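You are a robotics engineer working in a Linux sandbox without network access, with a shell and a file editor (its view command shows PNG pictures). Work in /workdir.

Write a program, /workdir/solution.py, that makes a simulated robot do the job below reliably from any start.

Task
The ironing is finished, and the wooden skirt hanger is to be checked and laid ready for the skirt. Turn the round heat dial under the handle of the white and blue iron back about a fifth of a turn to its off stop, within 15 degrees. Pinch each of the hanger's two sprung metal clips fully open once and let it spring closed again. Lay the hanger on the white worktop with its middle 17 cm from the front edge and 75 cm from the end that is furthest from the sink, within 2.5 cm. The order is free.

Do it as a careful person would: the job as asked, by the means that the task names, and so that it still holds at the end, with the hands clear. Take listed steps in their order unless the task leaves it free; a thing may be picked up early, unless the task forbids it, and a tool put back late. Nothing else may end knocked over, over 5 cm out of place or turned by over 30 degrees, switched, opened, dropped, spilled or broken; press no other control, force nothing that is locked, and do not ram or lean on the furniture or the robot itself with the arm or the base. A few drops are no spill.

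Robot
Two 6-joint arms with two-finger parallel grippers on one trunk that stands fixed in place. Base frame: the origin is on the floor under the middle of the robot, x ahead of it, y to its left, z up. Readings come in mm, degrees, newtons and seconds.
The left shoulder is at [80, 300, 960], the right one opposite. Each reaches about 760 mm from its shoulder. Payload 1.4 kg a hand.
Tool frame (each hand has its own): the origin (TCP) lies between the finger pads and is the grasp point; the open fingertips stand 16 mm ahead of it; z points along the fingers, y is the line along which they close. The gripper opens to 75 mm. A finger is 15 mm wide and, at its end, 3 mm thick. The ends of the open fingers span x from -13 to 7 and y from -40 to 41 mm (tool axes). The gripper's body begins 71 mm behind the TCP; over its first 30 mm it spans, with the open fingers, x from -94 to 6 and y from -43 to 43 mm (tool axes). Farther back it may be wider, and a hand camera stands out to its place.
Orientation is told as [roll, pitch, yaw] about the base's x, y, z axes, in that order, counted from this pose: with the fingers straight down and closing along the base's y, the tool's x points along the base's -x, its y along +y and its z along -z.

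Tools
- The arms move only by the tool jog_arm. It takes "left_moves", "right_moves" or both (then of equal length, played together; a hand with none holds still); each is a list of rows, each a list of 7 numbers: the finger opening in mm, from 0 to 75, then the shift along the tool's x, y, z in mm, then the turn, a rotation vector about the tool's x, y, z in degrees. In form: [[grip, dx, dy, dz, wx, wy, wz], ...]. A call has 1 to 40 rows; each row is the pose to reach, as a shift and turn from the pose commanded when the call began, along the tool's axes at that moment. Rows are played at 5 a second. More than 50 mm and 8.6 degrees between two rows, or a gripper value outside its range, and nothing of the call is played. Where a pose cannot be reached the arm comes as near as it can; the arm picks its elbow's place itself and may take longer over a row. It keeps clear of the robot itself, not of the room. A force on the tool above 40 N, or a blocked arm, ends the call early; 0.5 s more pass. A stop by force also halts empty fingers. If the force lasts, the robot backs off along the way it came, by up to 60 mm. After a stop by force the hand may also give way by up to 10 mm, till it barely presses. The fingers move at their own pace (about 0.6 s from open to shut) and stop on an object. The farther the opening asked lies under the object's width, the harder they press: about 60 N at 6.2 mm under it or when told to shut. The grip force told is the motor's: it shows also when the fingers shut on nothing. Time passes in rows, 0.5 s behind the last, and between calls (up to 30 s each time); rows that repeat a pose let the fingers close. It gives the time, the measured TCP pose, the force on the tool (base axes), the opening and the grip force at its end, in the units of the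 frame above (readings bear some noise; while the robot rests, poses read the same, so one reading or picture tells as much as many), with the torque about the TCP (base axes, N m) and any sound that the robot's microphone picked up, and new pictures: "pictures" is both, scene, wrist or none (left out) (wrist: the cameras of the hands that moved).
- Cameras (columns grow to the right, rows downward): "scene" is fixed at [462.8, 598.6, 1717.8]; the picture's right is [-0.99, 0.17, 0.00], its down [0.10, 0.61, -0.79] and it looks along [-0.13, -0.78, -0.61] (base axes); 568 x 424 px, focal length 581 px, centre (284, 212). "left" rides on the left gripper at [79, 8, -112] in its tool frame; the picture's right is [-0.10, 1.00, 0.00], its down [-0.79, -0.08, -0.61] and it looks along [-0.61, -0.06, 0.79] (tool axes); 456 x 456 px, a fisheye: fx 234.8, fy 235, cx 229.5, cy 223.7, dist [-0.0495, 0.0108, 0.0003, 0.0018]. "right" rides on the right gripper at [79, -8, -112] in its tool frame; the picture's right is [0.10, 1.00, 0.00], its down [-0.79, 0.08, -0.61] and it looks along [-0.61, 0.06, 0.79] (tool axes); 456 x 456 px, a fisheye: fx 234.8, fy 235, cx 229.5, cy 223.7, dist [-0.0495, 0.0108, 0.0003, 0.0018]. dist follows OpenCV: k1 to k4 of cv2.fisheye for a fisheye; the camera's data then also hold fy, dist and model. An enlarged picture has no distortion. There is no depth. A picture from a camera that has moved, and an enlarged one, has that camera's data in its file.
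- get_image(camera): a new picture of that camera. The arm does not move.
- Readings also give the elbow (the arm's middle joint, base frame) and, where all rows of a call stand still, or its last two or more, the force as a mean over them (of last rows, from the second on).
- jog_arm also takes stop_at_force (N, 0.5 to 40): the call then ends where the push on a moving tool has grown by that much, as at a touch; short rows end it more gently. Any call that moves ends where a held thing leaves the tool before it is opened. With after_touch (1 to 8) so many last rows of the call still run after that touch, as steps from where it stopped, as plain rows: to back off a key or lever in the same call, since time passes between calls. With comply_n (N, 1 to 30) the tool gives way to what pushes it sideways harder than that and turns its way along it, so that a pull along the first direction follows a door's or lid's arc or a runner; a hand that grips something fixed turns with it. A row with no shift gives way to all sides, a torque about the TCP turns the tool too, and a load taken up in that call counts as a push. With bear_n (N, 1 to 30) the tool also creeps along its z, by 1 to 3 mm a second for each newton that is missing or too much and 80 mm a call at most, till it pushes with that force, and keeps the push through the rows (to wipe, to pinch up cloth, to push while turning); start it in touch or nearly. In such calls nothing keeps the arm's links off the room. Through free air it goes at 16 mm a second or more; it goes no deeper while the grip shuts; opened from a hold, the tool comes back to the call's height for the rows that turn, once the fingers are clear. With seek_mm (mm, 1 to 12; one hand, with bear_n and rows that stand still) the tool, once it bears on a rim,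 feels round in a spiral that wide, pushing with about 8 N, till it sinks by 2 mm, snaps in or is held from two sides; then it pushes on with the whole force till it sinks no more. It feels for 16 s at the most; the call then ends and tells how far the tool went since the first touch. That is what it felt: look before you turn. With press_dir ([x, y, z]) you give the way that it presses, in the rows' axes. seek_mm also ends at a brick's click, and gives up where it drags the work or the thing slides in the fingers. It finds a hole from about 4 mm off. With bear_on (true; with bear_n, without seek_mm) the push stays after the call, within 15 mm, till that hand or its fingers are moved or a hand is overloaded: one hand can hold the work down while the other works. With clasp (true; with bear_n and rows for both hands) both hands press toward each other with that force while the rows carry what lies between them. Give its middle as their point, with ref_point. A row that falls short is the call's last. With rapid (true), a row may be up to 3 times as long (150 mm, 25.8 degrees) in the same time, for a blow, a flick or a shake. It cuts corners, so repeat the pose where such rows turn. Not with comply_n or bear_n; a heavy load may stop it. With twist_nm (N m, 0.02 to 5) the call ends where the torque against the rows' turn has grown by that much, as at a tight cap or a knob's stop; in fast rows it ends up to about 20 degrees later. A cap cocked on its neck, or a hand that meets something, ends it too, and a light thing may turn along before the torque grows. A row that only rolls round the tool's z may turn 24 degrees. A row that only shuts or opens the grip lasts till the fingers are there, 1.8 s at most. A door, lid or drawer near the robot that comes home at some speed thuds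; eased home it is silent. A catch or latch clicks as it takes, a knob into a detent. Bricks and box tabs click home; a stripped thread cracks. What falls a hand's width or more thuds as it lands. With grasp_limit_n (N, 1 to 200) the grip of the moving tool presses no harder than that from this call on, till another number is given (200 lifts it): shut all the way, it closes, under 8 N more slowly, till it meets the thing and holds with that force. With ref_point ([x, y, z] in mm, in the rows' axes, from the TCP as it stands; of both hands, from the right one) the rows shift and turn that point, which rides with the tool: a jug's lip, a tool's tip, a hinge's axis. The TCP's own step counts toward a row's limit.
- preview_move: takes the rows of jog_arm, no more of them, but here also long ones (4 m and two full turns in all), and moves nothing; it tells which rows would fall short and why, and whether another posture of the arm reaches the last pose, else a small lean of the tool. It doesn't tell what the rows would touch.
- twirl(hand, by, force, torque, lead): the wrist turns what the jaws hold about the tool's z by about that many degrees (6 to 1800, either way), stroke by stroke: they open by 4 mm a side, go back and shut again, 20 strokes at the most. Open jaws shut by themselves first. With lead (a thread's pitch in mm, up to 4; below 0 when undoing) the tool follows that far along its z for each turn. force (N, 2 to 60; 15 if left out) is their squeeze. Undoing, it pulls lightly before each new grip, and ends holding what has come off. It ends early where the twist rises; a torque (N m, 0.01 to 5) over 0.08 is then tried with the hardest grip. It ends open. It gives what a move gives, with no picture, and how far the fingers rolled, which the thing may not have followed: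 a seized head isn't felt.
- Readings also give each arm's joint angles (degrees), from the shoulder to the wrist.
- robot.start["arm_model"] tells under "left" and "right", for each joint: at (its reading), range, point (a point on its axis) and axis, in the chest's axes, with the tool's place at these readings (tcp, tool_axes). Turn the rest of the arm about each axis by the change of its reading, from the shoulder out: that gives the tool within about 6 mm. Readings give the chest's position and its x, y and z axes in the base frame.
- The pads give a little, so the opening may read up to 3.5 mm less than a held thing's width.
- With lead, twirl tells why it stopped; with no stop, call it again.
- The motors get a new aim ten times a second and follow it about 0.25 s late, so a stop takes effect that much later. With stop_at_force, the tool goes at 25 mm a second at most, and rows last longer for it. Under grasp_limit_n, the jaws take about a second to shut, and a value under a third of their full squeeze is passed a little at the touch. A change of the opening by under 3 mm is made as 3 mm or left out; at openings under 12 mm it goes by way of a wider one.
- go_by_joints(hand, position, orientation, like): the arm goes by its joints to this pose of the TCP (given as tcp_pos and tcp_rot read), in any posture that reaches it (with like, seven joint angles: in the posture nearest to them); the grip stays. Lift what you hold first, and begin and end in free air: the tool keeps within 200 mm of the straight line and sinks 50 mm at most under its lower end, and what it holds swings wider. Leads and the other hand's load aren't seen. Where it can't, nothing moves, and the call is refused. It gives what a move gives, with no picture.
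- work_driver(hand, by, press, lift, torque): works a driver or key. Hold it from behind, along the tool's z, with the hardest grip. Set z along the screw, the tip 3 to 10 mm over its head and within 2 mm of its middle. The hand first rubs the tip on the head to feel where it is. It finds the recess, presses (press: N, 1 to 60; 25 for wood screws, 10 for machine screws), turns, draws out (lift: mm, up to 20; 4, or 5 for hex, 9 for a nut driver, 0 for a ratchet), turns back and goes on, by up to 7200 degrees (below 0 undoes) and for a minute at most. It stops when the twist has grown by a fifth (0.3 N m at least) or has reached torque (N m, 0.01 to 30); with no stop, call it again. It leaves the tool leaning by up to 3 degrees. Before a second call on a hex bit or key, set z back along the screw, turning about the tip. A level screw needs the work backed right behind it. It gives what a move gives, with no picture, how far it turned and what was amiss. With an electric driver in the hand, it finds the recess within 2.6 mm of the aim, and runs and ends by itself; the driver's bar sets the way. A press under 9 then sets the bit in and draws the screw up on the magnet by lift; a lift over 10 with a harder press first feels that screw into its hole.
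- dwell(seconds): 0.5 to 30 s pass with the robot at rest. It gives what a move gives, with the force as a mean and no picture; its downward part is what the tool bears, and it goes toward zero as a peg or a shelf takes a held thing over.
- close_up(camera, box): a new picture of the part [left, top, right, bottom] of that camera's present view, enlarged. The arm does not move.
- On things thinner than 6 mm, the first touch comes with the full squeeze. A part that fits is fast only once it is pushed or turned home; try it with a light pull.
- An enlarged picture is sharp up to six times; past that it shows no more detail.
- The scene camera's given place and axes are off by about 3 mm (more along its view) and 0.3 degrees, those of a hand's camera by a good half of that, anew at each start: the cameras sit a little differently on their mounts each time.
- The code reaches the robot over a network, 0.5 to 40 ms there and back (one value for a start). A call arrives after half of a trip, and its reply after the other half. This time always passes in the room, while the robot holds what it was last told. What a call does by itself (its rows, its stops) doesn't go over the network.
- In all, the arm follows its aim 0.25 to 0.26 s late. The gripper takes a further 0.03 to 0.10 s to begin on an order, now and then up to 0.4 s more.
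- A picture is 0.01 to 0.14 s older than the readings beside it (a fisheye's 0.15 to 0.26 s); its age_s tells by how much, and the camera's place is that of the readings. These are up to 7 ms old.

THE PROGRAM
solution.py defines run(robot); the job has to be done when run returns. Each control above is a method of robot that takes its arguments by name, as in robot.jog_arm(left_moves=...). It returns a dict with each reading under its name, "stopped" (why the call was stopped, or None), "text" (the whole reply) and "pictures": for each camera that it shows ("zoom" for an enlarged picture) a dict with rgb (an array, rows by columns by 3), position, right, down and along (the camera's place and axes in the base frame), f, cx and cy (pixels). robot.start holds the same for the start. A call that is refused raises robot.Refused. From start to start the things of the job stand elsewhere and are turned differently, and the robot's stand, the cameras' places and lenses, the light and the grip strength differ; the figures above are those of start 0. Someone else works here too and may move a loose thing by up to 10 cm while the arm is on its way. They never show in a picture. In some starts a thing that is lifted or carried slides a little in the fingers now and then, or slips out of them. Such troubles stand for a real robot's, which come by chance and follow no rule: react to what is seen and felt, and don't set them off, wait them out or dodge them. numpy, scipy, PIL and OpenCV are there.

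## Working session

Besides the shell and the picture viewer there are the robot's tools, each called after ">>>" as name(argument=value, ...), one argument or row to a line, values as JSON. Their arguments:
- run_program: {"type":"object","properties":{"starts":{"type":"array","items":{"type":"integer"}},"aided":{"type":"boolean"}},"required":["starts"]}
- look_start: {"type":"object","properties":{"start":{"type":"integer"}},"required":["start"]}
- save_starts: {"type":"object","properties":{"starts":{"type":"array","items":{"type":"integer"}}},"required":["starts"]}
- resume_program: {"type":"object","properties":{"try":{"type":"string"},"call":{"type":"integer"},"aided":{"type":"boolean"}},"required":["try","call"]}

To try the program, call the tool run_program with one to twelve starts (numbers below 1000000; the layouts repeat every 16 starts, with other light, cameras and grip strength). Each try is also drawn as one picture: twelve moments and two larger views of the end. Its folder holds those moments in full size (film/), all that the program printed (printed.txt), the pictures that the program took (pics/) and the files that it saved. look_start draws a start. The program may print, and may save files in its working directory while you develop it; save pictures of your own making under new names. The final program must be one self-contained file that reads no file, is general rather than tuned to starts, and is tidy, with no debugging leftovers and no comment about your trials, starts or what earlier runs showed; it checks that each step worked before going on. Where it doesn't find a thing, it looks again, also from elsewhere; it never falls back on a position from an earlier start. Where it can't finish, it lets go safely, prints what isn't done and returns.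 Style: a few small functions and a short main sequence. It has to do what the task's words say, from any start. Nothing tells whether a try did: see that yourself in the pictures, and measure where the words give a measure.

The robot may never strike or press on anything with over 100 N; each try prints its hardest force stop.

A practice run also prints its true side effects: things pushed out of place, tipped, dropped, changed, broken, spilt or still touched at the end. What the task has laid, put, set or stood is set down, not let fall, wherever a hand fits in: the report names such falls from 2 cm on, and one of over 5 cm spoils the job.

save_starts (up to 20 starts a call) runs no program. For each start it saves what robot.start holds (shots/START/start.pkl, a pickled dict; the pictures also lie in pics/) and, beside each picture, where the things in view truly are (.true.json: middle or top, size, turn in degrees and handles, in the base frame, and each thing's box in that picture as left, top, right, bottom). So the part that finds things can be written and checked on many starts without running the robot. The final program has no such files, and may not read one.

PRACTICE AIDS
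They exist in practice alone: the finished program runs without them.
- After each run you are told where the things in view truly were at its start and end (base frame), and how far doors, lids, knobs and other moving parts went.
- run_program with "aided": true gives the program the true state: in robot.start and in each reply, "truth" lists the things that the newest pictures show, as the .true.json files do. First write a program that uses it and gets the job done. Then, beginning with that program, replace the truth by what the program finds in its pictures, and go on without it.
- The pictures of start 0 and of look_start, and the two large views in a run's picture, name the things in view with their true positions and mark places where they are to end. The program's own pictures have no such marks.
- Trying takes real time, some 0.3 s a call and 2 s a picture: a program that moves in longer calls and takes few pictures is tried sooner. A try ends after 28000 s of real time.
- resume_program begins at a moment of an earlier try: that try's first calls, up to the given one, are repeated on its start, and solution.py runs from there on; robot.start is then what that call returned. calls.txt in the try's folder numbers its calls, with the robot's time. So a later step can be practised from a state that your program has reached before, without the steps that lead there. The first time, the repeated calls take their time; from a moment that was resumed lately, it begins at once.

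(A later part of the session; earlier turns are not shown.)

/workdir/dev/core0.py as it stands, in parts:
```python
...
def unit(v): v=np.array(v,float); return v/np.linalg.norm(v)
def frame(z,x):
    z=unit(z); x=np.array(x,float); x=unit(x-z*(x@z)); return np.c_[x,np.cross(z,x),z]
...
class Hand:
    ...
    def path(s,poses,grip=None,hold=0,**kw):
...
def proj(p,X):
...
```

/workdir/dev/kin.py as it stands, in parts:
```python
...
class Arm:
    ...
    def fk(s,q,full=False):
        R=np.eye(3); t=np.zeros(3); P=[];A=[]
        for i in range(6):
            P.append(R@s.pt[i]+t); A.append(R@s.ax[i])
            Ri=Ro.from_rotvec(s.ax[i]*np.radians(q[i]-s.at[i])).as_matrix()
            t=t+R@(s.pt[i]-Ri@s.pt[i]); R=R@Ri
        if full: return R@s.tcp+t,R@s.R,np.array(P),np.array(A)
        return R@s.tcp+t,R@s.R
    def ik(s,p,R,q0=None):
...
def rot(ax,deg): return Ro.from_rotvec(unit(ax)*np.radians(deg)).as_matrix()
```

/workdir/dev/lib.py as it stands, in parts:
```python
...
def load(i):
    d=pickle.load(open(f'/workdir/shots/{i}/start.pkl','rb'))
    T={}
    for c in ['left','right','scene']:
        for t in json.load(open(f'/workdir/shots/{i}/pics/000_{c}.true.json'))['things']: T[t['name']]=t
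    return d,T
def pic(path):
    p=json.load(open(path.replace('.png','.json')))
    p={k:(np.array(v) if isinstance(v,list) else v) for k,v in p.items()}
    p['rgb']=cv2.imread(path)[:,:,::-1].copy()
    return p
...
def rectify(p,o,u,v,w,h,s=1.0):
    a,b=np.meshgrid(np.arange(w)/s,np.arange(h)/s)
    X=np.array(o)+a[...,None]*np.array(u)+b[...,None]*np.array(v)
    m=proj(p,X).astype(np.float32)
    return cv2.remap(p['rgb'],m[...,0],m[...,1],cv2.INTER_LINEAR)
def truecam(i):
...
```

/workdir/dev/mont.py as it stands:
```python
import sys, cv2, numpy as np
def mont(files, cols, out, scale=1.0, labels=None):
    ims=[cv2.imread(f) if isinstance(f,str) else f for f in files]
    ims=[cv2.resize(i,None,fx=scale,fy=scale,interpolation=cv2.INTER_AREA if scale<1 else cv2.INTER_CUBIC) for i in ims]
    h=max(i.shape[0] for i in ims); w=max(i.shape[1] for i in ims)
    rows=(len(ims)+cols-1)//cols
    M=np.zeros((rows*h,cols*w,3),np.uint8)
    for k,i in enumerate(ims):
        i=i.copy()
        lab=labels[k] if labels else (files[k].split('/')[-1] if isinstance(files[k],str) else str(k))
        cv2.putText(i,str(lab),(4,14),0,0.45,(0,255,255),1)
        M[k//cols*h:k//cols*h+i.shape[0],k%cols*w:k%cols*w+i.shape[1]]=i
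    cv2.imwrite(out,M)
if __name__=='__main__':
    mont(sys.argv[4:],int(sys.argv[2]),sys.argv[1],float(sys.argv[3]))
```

View /workdir/dev/m.png

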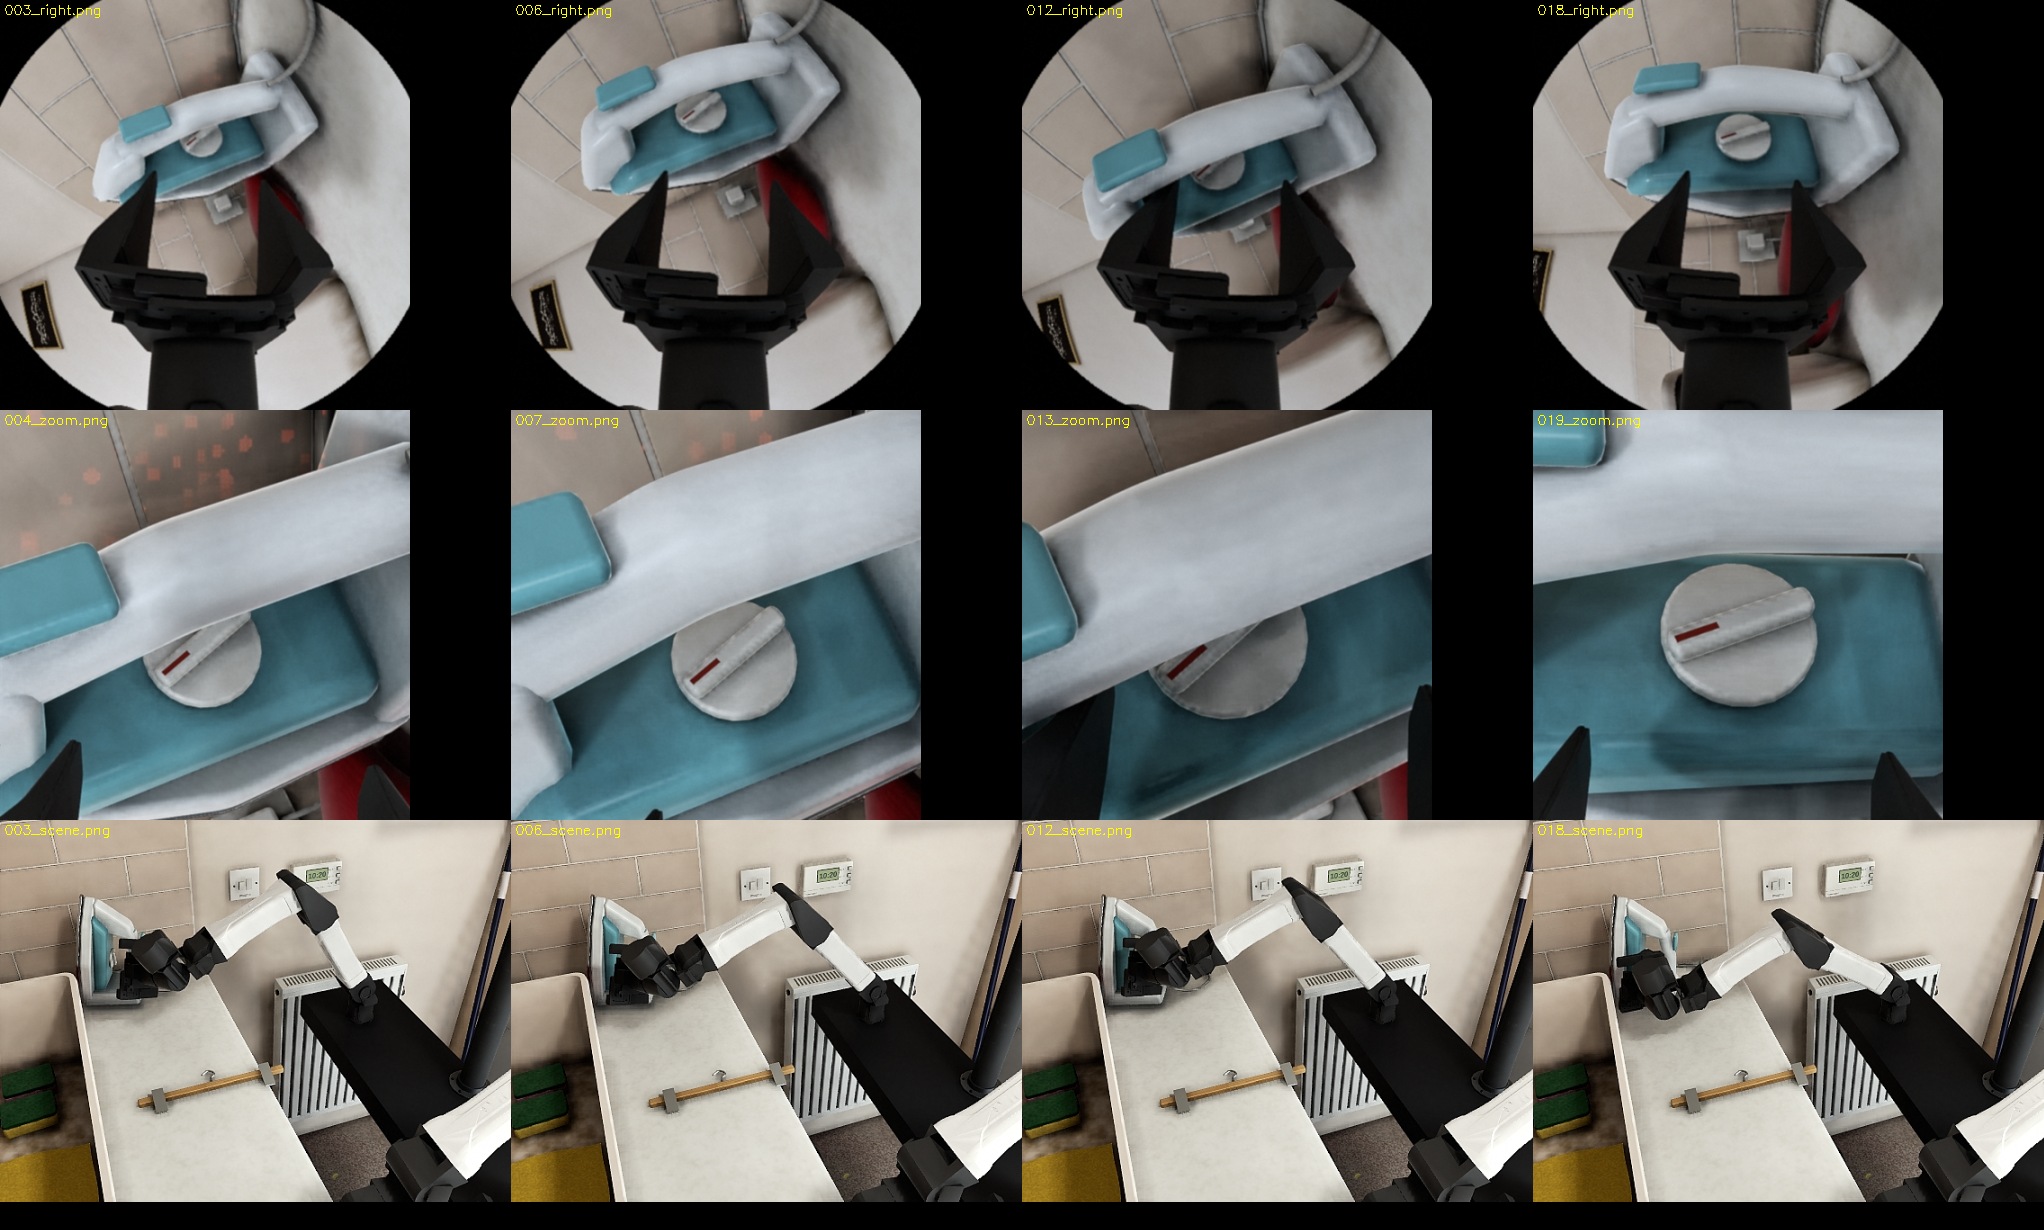

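```bash
cd /workdir; P=runs/006_start3/pics; rm dev/m.png; ls $P/*.png | tr '\n' ' '; python3 dev/mont.py dev/m.png 3 0.9 $P/*zoom.png $(ls $P/*right.png | tail -1)
```

```text
runs/006_start3/pics/000_left.png runs/006_start3/pics/000_right.png runs/006_start3/pics/000_scene.png runs/006_start3/pics/003_zoom.png runs/006_start3/pics/006_zoom.png runs/006_start3/pics/008_zoom.png runs/006_start3/pics/094_right.png runs/006_start3/pics/095_right.png runs/006_start3/pics/096_right.png runs/006_start3/pics/097_zoom.png runs/006_start3/pics/098_zoom.png 
```

View /workdir/dev/m.png

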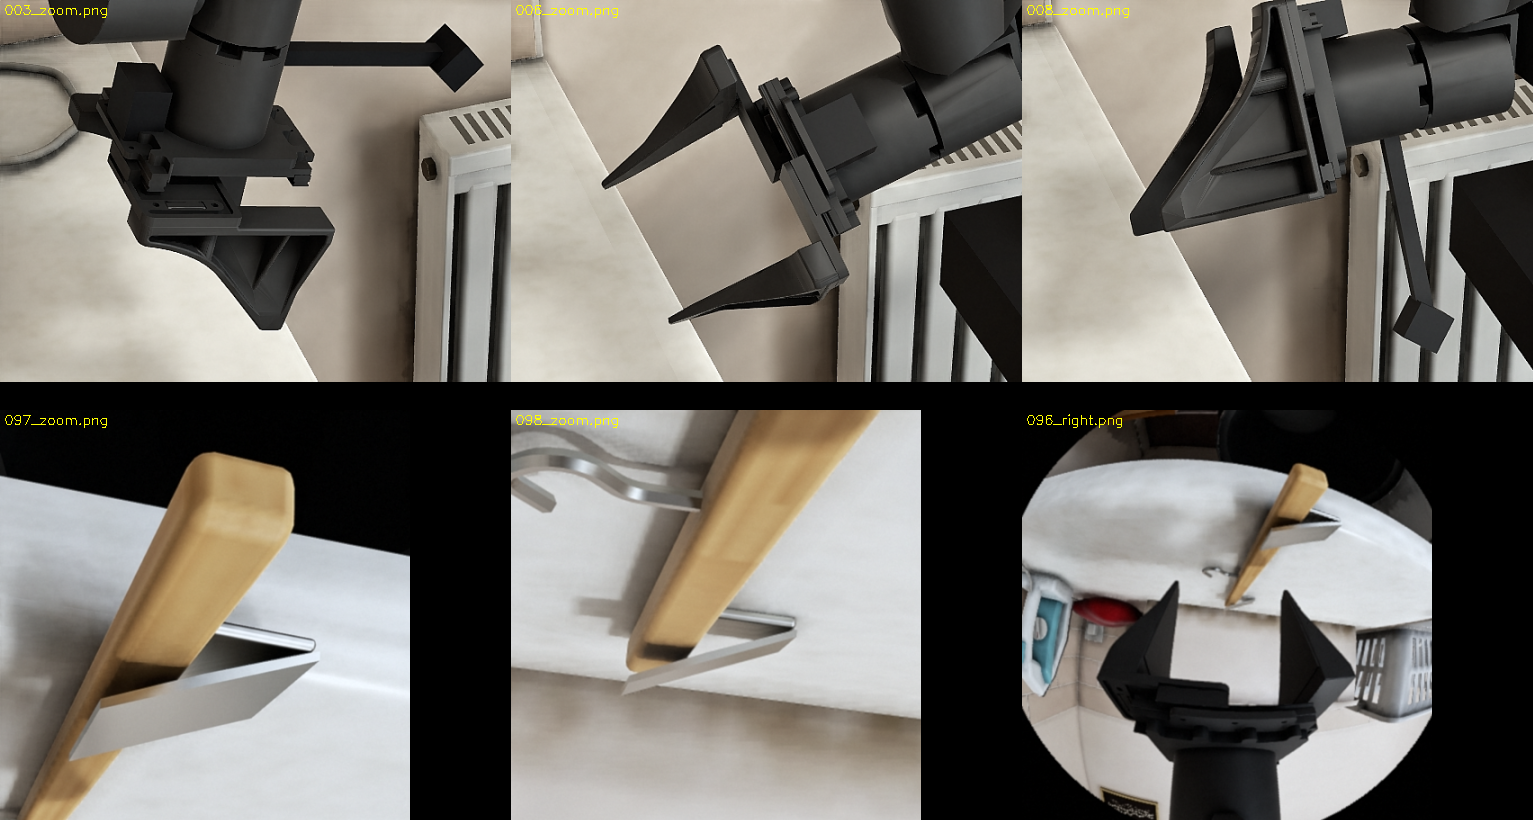

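```bash
cd /workdir
cat > dev/dm.py <<'E'
import sys; sys.path.insert(0,'dev')
from lib import *; from kin import *
from mont import mont
def wire(p,piv,a,ang,r,h,L,W,H,m0,m1):
    l=unit(np.cross([0,0,1],a)); u=np.cross(a,l); n=-a
    e=np.cos(np.radians(ang))*l+np.sin(np.radians(ang))*u; f=np.cross(n,e)
    im=cv2.resize(p['rgb'][:,:,::-1],None,fx=2,fy=2,interpolation=cv2.INTER_CUBIC)
    t=np.linspace(0,2*np.pi,60)[:,None]
    def dr(X,c): cv2.polylines(im,[np.int32(((proj(p,X)+.5)*2-.5)*16)],False,c,1,cv2.LINE_AA,4)
    dr(piv+r*(np.cos(t)*l+np.sin(t)*u),(0,255,255)); dr(piv+n*h+r*(np.cos(t)*l+np.sin(t)*u),(0,255,0))
    for z in (h,H): dr(np.array([piv+n*z+e*L*s+f*W*k for s,k in [(1,1),(1,-1),(-1,-1),(-1,1),(1,1)]]),(255,0,0))
    dr(np.array([piv+n*H+e*m0,piv+n*H+e*m1]),(0,255,255))
    return im
if __name__=='__main__':
    a=unit([.928,-.338,.156]); ims=[]
    for f,piv,sh in [('runs/002_start0/pics/002_zoom.png',[579,-572,1019],(-1.8*6.84-3,-2*6.84-8)),('runs/002_start2/pics/002_zoom.png',[579,-422,1019],(2.1*10.6+0,1.4*10.6-10))]:
        p=pic(f); p['cx']+=sh[0]; p['cy']+=sh[1]
        im=wire(p,np.array(piv,float),a,70,24,6,21,5,14,8,19)
        ims.append(im[170:680,330:830])
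    mont(ims,2,'dev/m.png',1.4)
E
python3 dev/dm.py
```

```text
(no output)
```

View /workdir/dev/m.png

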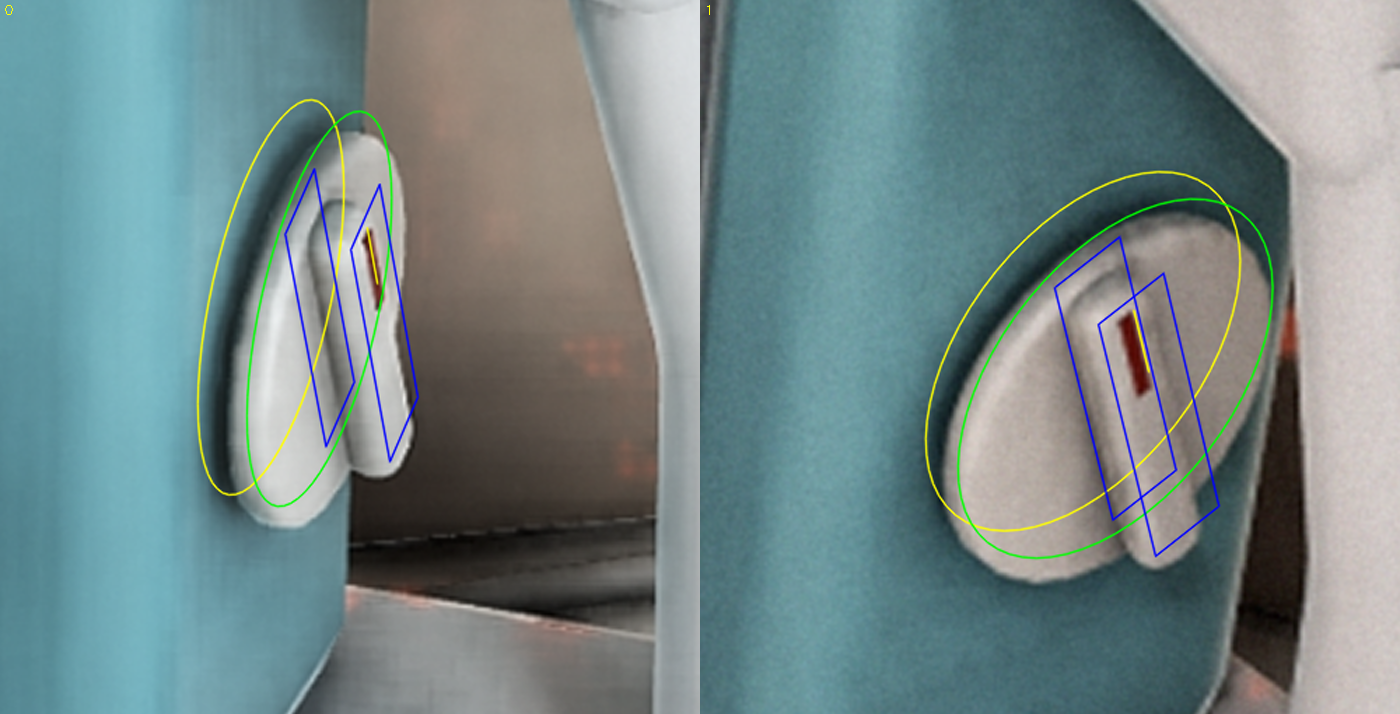

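```bash
cd /workdir; python3 -c "
import sys; sys.path.insert(0,'dev')
from lib import *; from kin import *
from mont import mont
ims=[]
p=pic('runs/006_start3/pics/008_zoom.png'); p['cx']+=-3.2*3.86; p['cy']+=-2.6*3.86
R=frame([1,0,0],[0,.65,-.76]); P=np.array([430.4,-198.9,1059.9]); print(R)
for y in (37.5,-37.5):
    im=rectify(p,P+R@[-100,y,-110],R[:,0],R[:,2],700,750,5)[:,:,::-1].copy()
    im=np.clip(im*1.8,0,255).astype(np.uint8)
    for k in range(0,750,50): cv2.line(im,(k,0),(k,750),(0,0,255) if k==500 else (0,160,0),1); cv2.line(im,(0,k),(750,k),(0,0,255) if k==550 else (0,160,0),1)
    ims.append(im)
mont(ims,2,'dev/m.png',1)
"
```

```text
[[ 0.        -0.         1.       ]
 [ 0.6499675  0.759962   0.       ]
 [-0.759962   0.6499675  0.       ]]
```

View /workdir/dev/m.png

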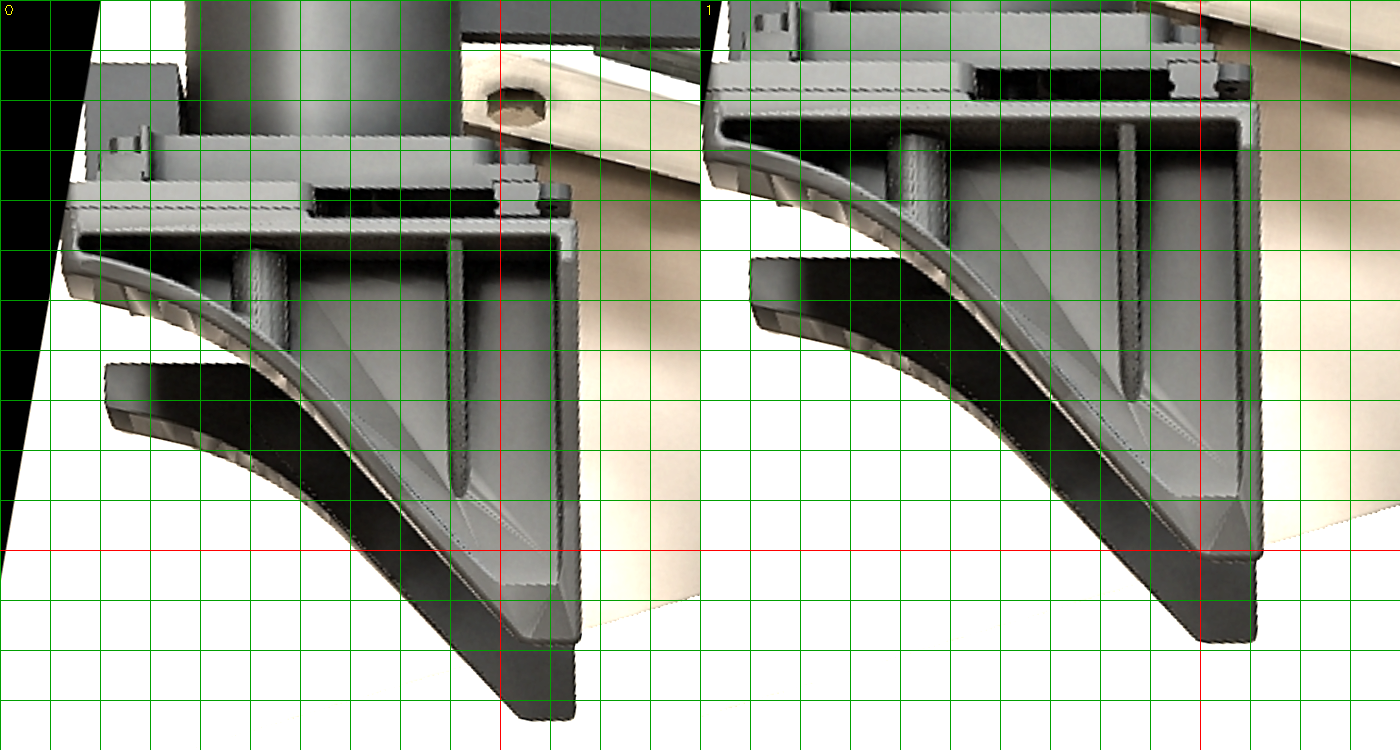

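```bash
cd /workdir
cat > dev/sph.py <<'E'
import sys; sys.path.insert(0,'/workdir/dev')
from kin import *; from lib import *
def spheres(A,q,w):
    p,R,P,Ax=A.fk(q,True); S=[]
    for s in (1,-1):
        for x,z,t in [(1,12,2),(-8,-5,4),(0,-20,6),(-25,-22,6),(0,-45,10),(-45,-40,10),(-5,-62,12),(-45,-62,12),(-85,-62,12)]:
            S.append([*(p+R@[x,s*(w/2+t),z]),t+2])
        for x in (-5,-45,-85): S.append([*(p+R@[x,s*33,-78]),13])
    S+=[[*(p+R@[-44,0,z]),31] for z in (-100,-130,-160)]+[[*(p+R@[79,0,-120]),17],[*(p+R@[30,0,-115]),8]]
    S+=[[*P[4],42],[*P[3],42]]+[[*(P[3]+(P[2]-P[3])*t),36] for t in (.2,.4,.6,.8,1)]
    return np.array(S)
def room(S,top):
    x,y,z,r=(S-[top[0],top[1],0,0]).T
    def box(lo,hi):
        d=np.maximum(np.maximum(np.array(lo)-np.c_[x,y,z],np.c_[x,y,z]-np.array(hi)),0); return (np.linalg.norm(d,axis=1)-r).min()
    return dict(table=box([-155,-550,0],[500,900,910]),basin=box([175,-310,0],[500,330,1120]),basket=box([60,335,0],[500,900,1150]),iron=box([10,-490,0],[170,-340,1180]))
def gap(S,T): return (np.linalg.norm(S[:,None,:3]-T[None,:,:3],axis=2)-S[:,None,3]-T[None,:,3]).min()
def margin(A,q): return np.minimum(q-A.rng[:,0],A.rng[:,1]-q).min()
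E
python3 -c "
import sys; sys.path.insert(0,'dev')
from sph import *
np.set_printoptions(precision=0,suppress=True,linewidth=170)
d,T=load(0); Ra=Arm(d,'right'); La=Arm(d,'left')
# dial sweep table clearance
a=unit([.928,-.338,.156]); l=unit(np.cross([0,0,1],a)); u=np.cross(a,l)
for top in [(480,0),(480,-200),(530,-50)]:
  o=[]
  for psi in (-15,-10,-5,0,18):
    back=np.cos(np.radians(45))*(np.cos(np.radians(psi))*l+np.sin(np.radians(psi))*u)-np.sin(np.radians(45))*a
    for lat in (0,55):
      q,e=Ra.ik(np.array([top[0]+95,top[1]-421,1018.])+back*12+l*lat,frame(-back,-a)); r=room(spheres(Ra,q,58),top)
      o.append('%d/%d: t%d b%d m%d J5 %d|'%(psi,lat,r['table'],r['basin'],margin(Ra,q),q[4]))
  print(top,*o)
res=[]
for yaw in (0,-15,-30,-45):
 for roll in (35,45,55):
  for lean in (15,25):
   for yc in (-110,-70,-30,10):
    for dx in (-40,-10):
     sc=[];info=None
     for top in [(480,0),(480,-200),(530,-50)]:
      C=np.array([top[0]+dx,yc,960.]); F=rot([0,0,1],yaw)@rot([1,0,0],-roll) # x bar, -y hook, z up
      b,h,n=F[:,0],-F[:,1],F[:,2]
      Rh=frame(-n*np.cos(np.radians(lean))+b*np.sin(np.radians(lean)),-b)
      ql,e=La.ik(C-b*40-Rh[:,2]*11,Rh); SL=spheres(La,ql,20); m=[margin(La,ql)*3-e*100,min(room(SL,top).values())+8]; qs=[ql]
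      for s in (-110,110):
        qr,e=Ra.ik(C+b*s+h*12,frame(-h,-b)); SR=spheres(Ra,qr,45); qs.append(qr)
        m+=[margin(Ra,qr)*3-e*100,min(room(SR,top).values())+8,gap(SL,SR)]
      sc.append(m)
     res.append((np.min(sc),yaw,roll,lean,yc,dx,np.min(sc,0),qs))
res.sort(key=lambda r:-r[0])
for r in res[:14]: print(np.round(r[0]),*r[1:7],*r[7])
"
```

```text
(480, 0) -15/0: t-41 b7 m0 J5 156| -15/55: t-42 b-14 m0 J5 160| -10/0: t-21 b12 m0 J5 158| -10/55: t-30 b-14 m0 J5 162| -5/0: t0 b17 m2 J5 159| -5/55: t-9 b-9 m0 J5 164| 0/0: t25 b16 m15 J5 161| 0/55: t16 b-4 m7 J5 166| 18/0: t64 b17 m19 J5 158| 18/55: t64 b-1 m14 J5 163|
(480, -200) -15/0: t-19 b19 m5 J5 135| -15/55: t-23 b-3 m1 J5 141| -10/0: t-1 b20 m12 J5 137| -10/55: t-4 b-4 m8 J5 143| -5/0: t18 b17 m19 J5 138| -5/55: t16 b-4 m16 J5 144| 0/0: t38 b16 m27 J5 138| 0/55: t37 b-4 m25 J5 144| 18/0: t64 b17 m42 J5 135| 18/55: t64 b-1 m36 J5 141|
(530, -50) -15/0: t-32 b17 m0 J5 150| -15/55: t-39 b-13 m0 J5 154| -10/0: t-13 b20 m0 J5 152| -10/55: t-20 b-8 m0 J5 157| -5/0: t8 b17 m9 J5 154| -5/55: t1 b-4 m3 J5 159| 0/0: t31 b16 m20 J5 155| 0/55: t26 b-4 m15 J5 160| 18/0: t64 b17 m25 J5 152| 18/55: t64 b-1 m20 J5 157|
16.0 -30 45 15 -70 -40 [ 43.  45. 147.  37.  16. 117.  37.  85.] [27. 60. 29. 73. 46. 11.] [ 26.   8. 113.  18.  67.  65.] [ 5. 47. 54. 49. 55. 45.]
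16.0 -30 45 15 -30 -40 [ 49.  28. 135.  37.  16. 125.  37.  85.] [23. 53. 42. 71. 45.  6.] [ 32.  12. 109.  17.  71.  69.] [10. 48. 53. 46. 57. 49.]
16.0 -30 35 15 10 -40 [ 43.  24. 118.  34.  16. 152.  34.  85.] [22. 47. 47. 74. 54.  1.] [ 36.  14. 115.  -2.  70.  76.] [12. 43. 69. 24. 53. 58.]
16.0 -30 35 15 -30 -40 [ 38.  46. 128.  34.  16. 143.  34.  85.] [26. 53. 36. 75. 55.  6.] [ 30.  10. 120.  -1.  66.  72.] [ 8. 42. 70. 26. 50. 53.]
16.0 -30 55 15 -110 -40 [ 61.  43. 156.  40.  16.  36.  29.  85.] [29. 65. 24. 67. 37. 19.] [ 23.  10. 105.  36.  70.  58.] [ 3. 60. 25. 75. 61. 38.]
16.0 -30 55 15 -70 -40 [ 66.  43. 152.  40.  16.  44.  40.  85.] [25. 57. 40. 64. 36. 13.] [ 28.  13. 101.  35.  73.  63.] [ 7. 60. 24. 73. 63. 43.]
13.0 -30 45 25 -30 -10 [110.  17. 137.  37.  13.  68.  24. 104.] [22. 45. 57. 51. 46. 13.] [ 30.  18. 102.  19.  69.  68.] [ 9. 63. 26. 60. 57. 49.]
13.0 -30 35 25 -70 -10 [ 90.  46. 136.  34.  13. 133.  30. 104.] [29. 51. 43. 58. 58. 15.] [ 22.  12. 117.   2.  60.  66.] [ 3. 50. 55. 37. 47. 48.]
13.0 -30 45 25 -30 -40 [128.  44. 135.  37.  13. 125.  37. 104.] [23. 37. 71. 44. 47. 15.] [ 32.  12. 109.  17.  71.  69.] [10. 48. 53. 46. 57. 49.]
13.0 -30 45 25 -70 -40 [137.  45. 147.  37.  13. 117.  37. 104.] [27. 41. 65. 42. 49. 20.] [ 26.   8. 113.  18.  67.  65.] [ 5. 47. 54. 49. 55. 45.]
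13.0 -45 45 25 -30 -40 [ 32.  14.  84.  37.  13. 162.  37. 104.] [22. 57. 34. 77. 41. -7.] [ 38.  13. 109.  13.  85.  85.] [ 9. 32. 81. 28. 65. 63.]
13.0 -30 45 25 10 -40 [120.  34. 123.  37.  13. 128.  37. 104.] [18. 35. 74. 47. 45.  9.] [ 37.  17. 104.  17.  74.  73.] [14. 50. 50. 45. 59. 54.]
13.0 -30 55 25 -70 -40 [111.  43. 152.  40.  13.  44.  40. 104.] [25. 41. 71. 34. 39. 25.] [ 28.  13. 101.  35.  73.  63.] [ 7. 60. 24. 73. 63. 43.]
13.0 -30 55 25 -110 -40 [118.  43. 156.  40.  13.  36.  29. 104.] [29. 45. 65. 32. 42. 30.] [ 23.  10. 105.  36.  70.  58.] [ 3. 60. 25. 75. 61. 38.]
```

```bash
cd /workdir
grep -h -o '{"name": "\(storage box\|laundry basket\|[a-z ]*basket[a-z ]*\)"[^}]*}' shots/*/pics/*.true.json | sort | uniq | head -5; python3 -c "
import json,glob
print({t['name'] for f in glob.glob('shots/*/pics/*.true.json') for t in json.load(open(f))['things']})
import sys; sys.path.insert(0,'dev')
from lib import *
from mont import mont
ims=[]
for i in [1,12,15]:
    p,T=truecam(i); t=np.array(T['white worktop']['top'])
    im=rectify(p,t+[0,-450,204],[1,0,0],[0,1,0],300,900)[:,:,::-1].copy()
    for k in range(0,900,50): cv2.line(im,(k,0),(k,900),(0,0,255),1); cv2.line(im,(0,k),(300,k),(0,0,255) if k!=450 else (255,0,0),1)
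    ims.append(im)
mont(ims,3,'dev/m.png',0.8)
"
```

```text
{'steam iron', 'white worktop', 'washer programme dial', 'washer spin speed button', 'skirt hanger', 'skirt hanger right clip', 'boiler mains switch', 'bucket', 'washer extra rinse button', 'detergent drawer', 'steam iron heat dial', 'skirt hanger left clip', 'handkerchief', 'washer start button', 'bucket handle', 'steam iron cord'}
```

View /workdir/dev/m.png

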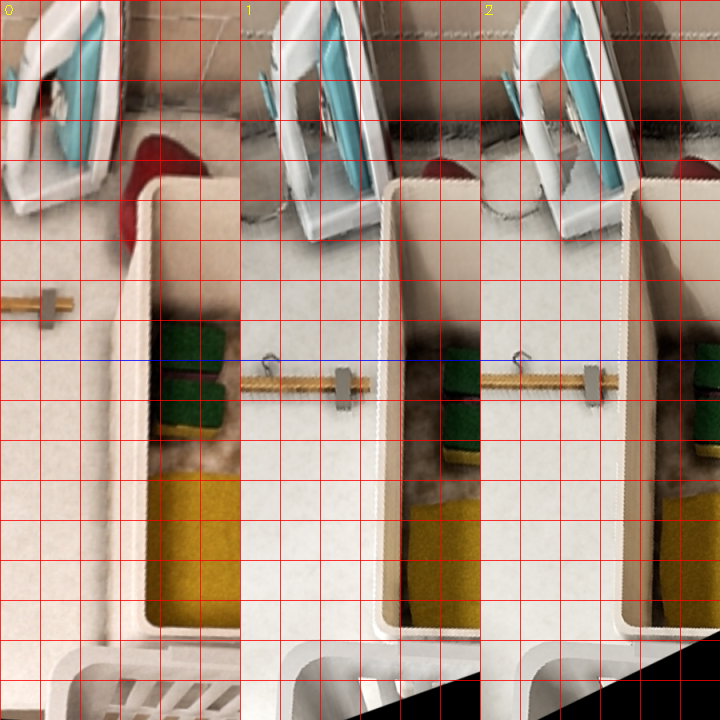

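```bash
cd /workdir; sed -i 's/basin=box(\[175,-310,0\],\[500,330,1120\]),basket=box(\[60,335,0\]/basin=box([172,-228,0],[500,350,1116]),basket=box([50,355,0]/' dev/sph.py
cat > dev/t1.py <<'E'
import sys; sys.path.insert(0,'dev')
from lib import *; from kin import *
from mont import mont
from scipy.optimize import least_squares
np.set_printoptions(precision=1,suppress=True,linewidth=170)
def teal(rgb):
    r,g,b=cv2.GaussianBlur(rgb.astype(np.float32),(0,0),.7).transpose(2,0,1)
    return (np.minimum(g,b)-r)/(np.maximum(g,b)+15)*(b>.8*g)
ims=[];obs=[]
a=unit([.928,-.338,.156]); l=unit(np.cross([0,0,1],a)); u=np.cross(a,l); F=np.c_[l,u,-a]
for i in range(16):
    p,T=truecam(i); t=teal(p['rgb']); m=(t>.13).astype(np.uint8)
    n,lab,st,ce=cv2.connectedComponentsWithStats(m)
    o=np.argsort(-st[1:,4])+1
    print(i,[(int(st[k,4]),ce[k]) for k in o[:4]])
    c=proj(p,T['steam iron']['centre']).astype(int)
    im=p['rgb'][:,:,::-1].copy(); im[m>0]=(0,0,255)
    ims.append(cv2.resize(np.pad(im,((70,70),(70,70),(0,0)))[c[1]:c[1]+140,c[0]+15:c[0]+125],None,fx=1.6,fy=1.6))
    obs.append((p,np.array(T['steam iron heat dial']['pivot']),ce[o[0]],ce[o[1]]))
for k in (2,3):
    f=lambda x: np.concatenate([proj(o[0],o[1]+F@x)-o[k] for o in obs])
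    r=least_squares(f,[0,0,0],loss='soft_l1'); print(r.x,f(r.x).reshape(-1,2).T)
mont(ims,8,'dev/m.png',1)
E
python3 dev/t1.py
```

```text
0 [(1325, array([136.1, 142.6])), (88, array([177.8, 132.4]))]
1 [(593, array([207.5, 109.1])), (23, array([241., 108.]))]
2 [(522, array([281.9, 111.9])), (40, array([304.1, 113.8])), (1, array([483.,  11.]))]
3 [(1405, array([111.9, 149.3])), (71, array([157.2, 135.6]))]
4 [(816, array([176.1, 123.1])), (45, array([208.6, 115.3]))]
5 [(815, array([213.5, 122.2])), (37, array([245.5, 117.8]))]
6 [(1286, array([116. , 146.6])), (65, array([160.6, 132.8]))]
7 [(1099, array([ 90.7, 159. ])), (29, array([137.4, 140.8]))]
8 [(1182, array([136.2, 140.9])), (58, array([178.5, 129.8]))]
9 [(790, array([126.1, 129.6])), (61, array([162. , 110.5]))]
10 [(1291, array([124. , 154.1])), (54, array([169.9, 140.8]))]
11 [(634, array([146.8, 124.6])), (27, array([181.7, 110.3]))]
12 [(600, array([164.2, 160.8])), (26, array([197.2, 151.2]))]
13 [(1470, array([127.4, 158.6])), (75, array([173.2, 145.3]))]
14 [(968, array([224.3, 122.8])), (72, array([256.7, 120.2]))]
15 [(633, array([152.1, 165.5])), (42, array([187.4, 152.5]))]
[ 18.9  16.3 -18.4] [[ 0.   0.2  0.1  0.4  0.  -0.2 -0.4  1.3 -0.6 -0.4 -0.2 -0.2  0.4  0.4 -0.6  0.6]
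 [-0.8 -0.1 -1.6  0.1  0.8 -0.2 -0.1  1.5  0.1  0.5  0.6 -0.5 -0.4  0.4 -0.8 -0.5]]
[ 2.7 55.3 72.4] [[ 0.3 -0.3 -0.   0.3  0.2 -0.1 -0.4  0.6 -0.8 -0.2 -0.2 -0.5  0.7  0.2 -0.8  0.6]
 [ 0.2  0.3 -0.4  0.2  0.7  0.4 -0.4  1.1 -0.1  0.1 -0.6 -1.5 -0.9  0.3  0.4 -0.9]]
```

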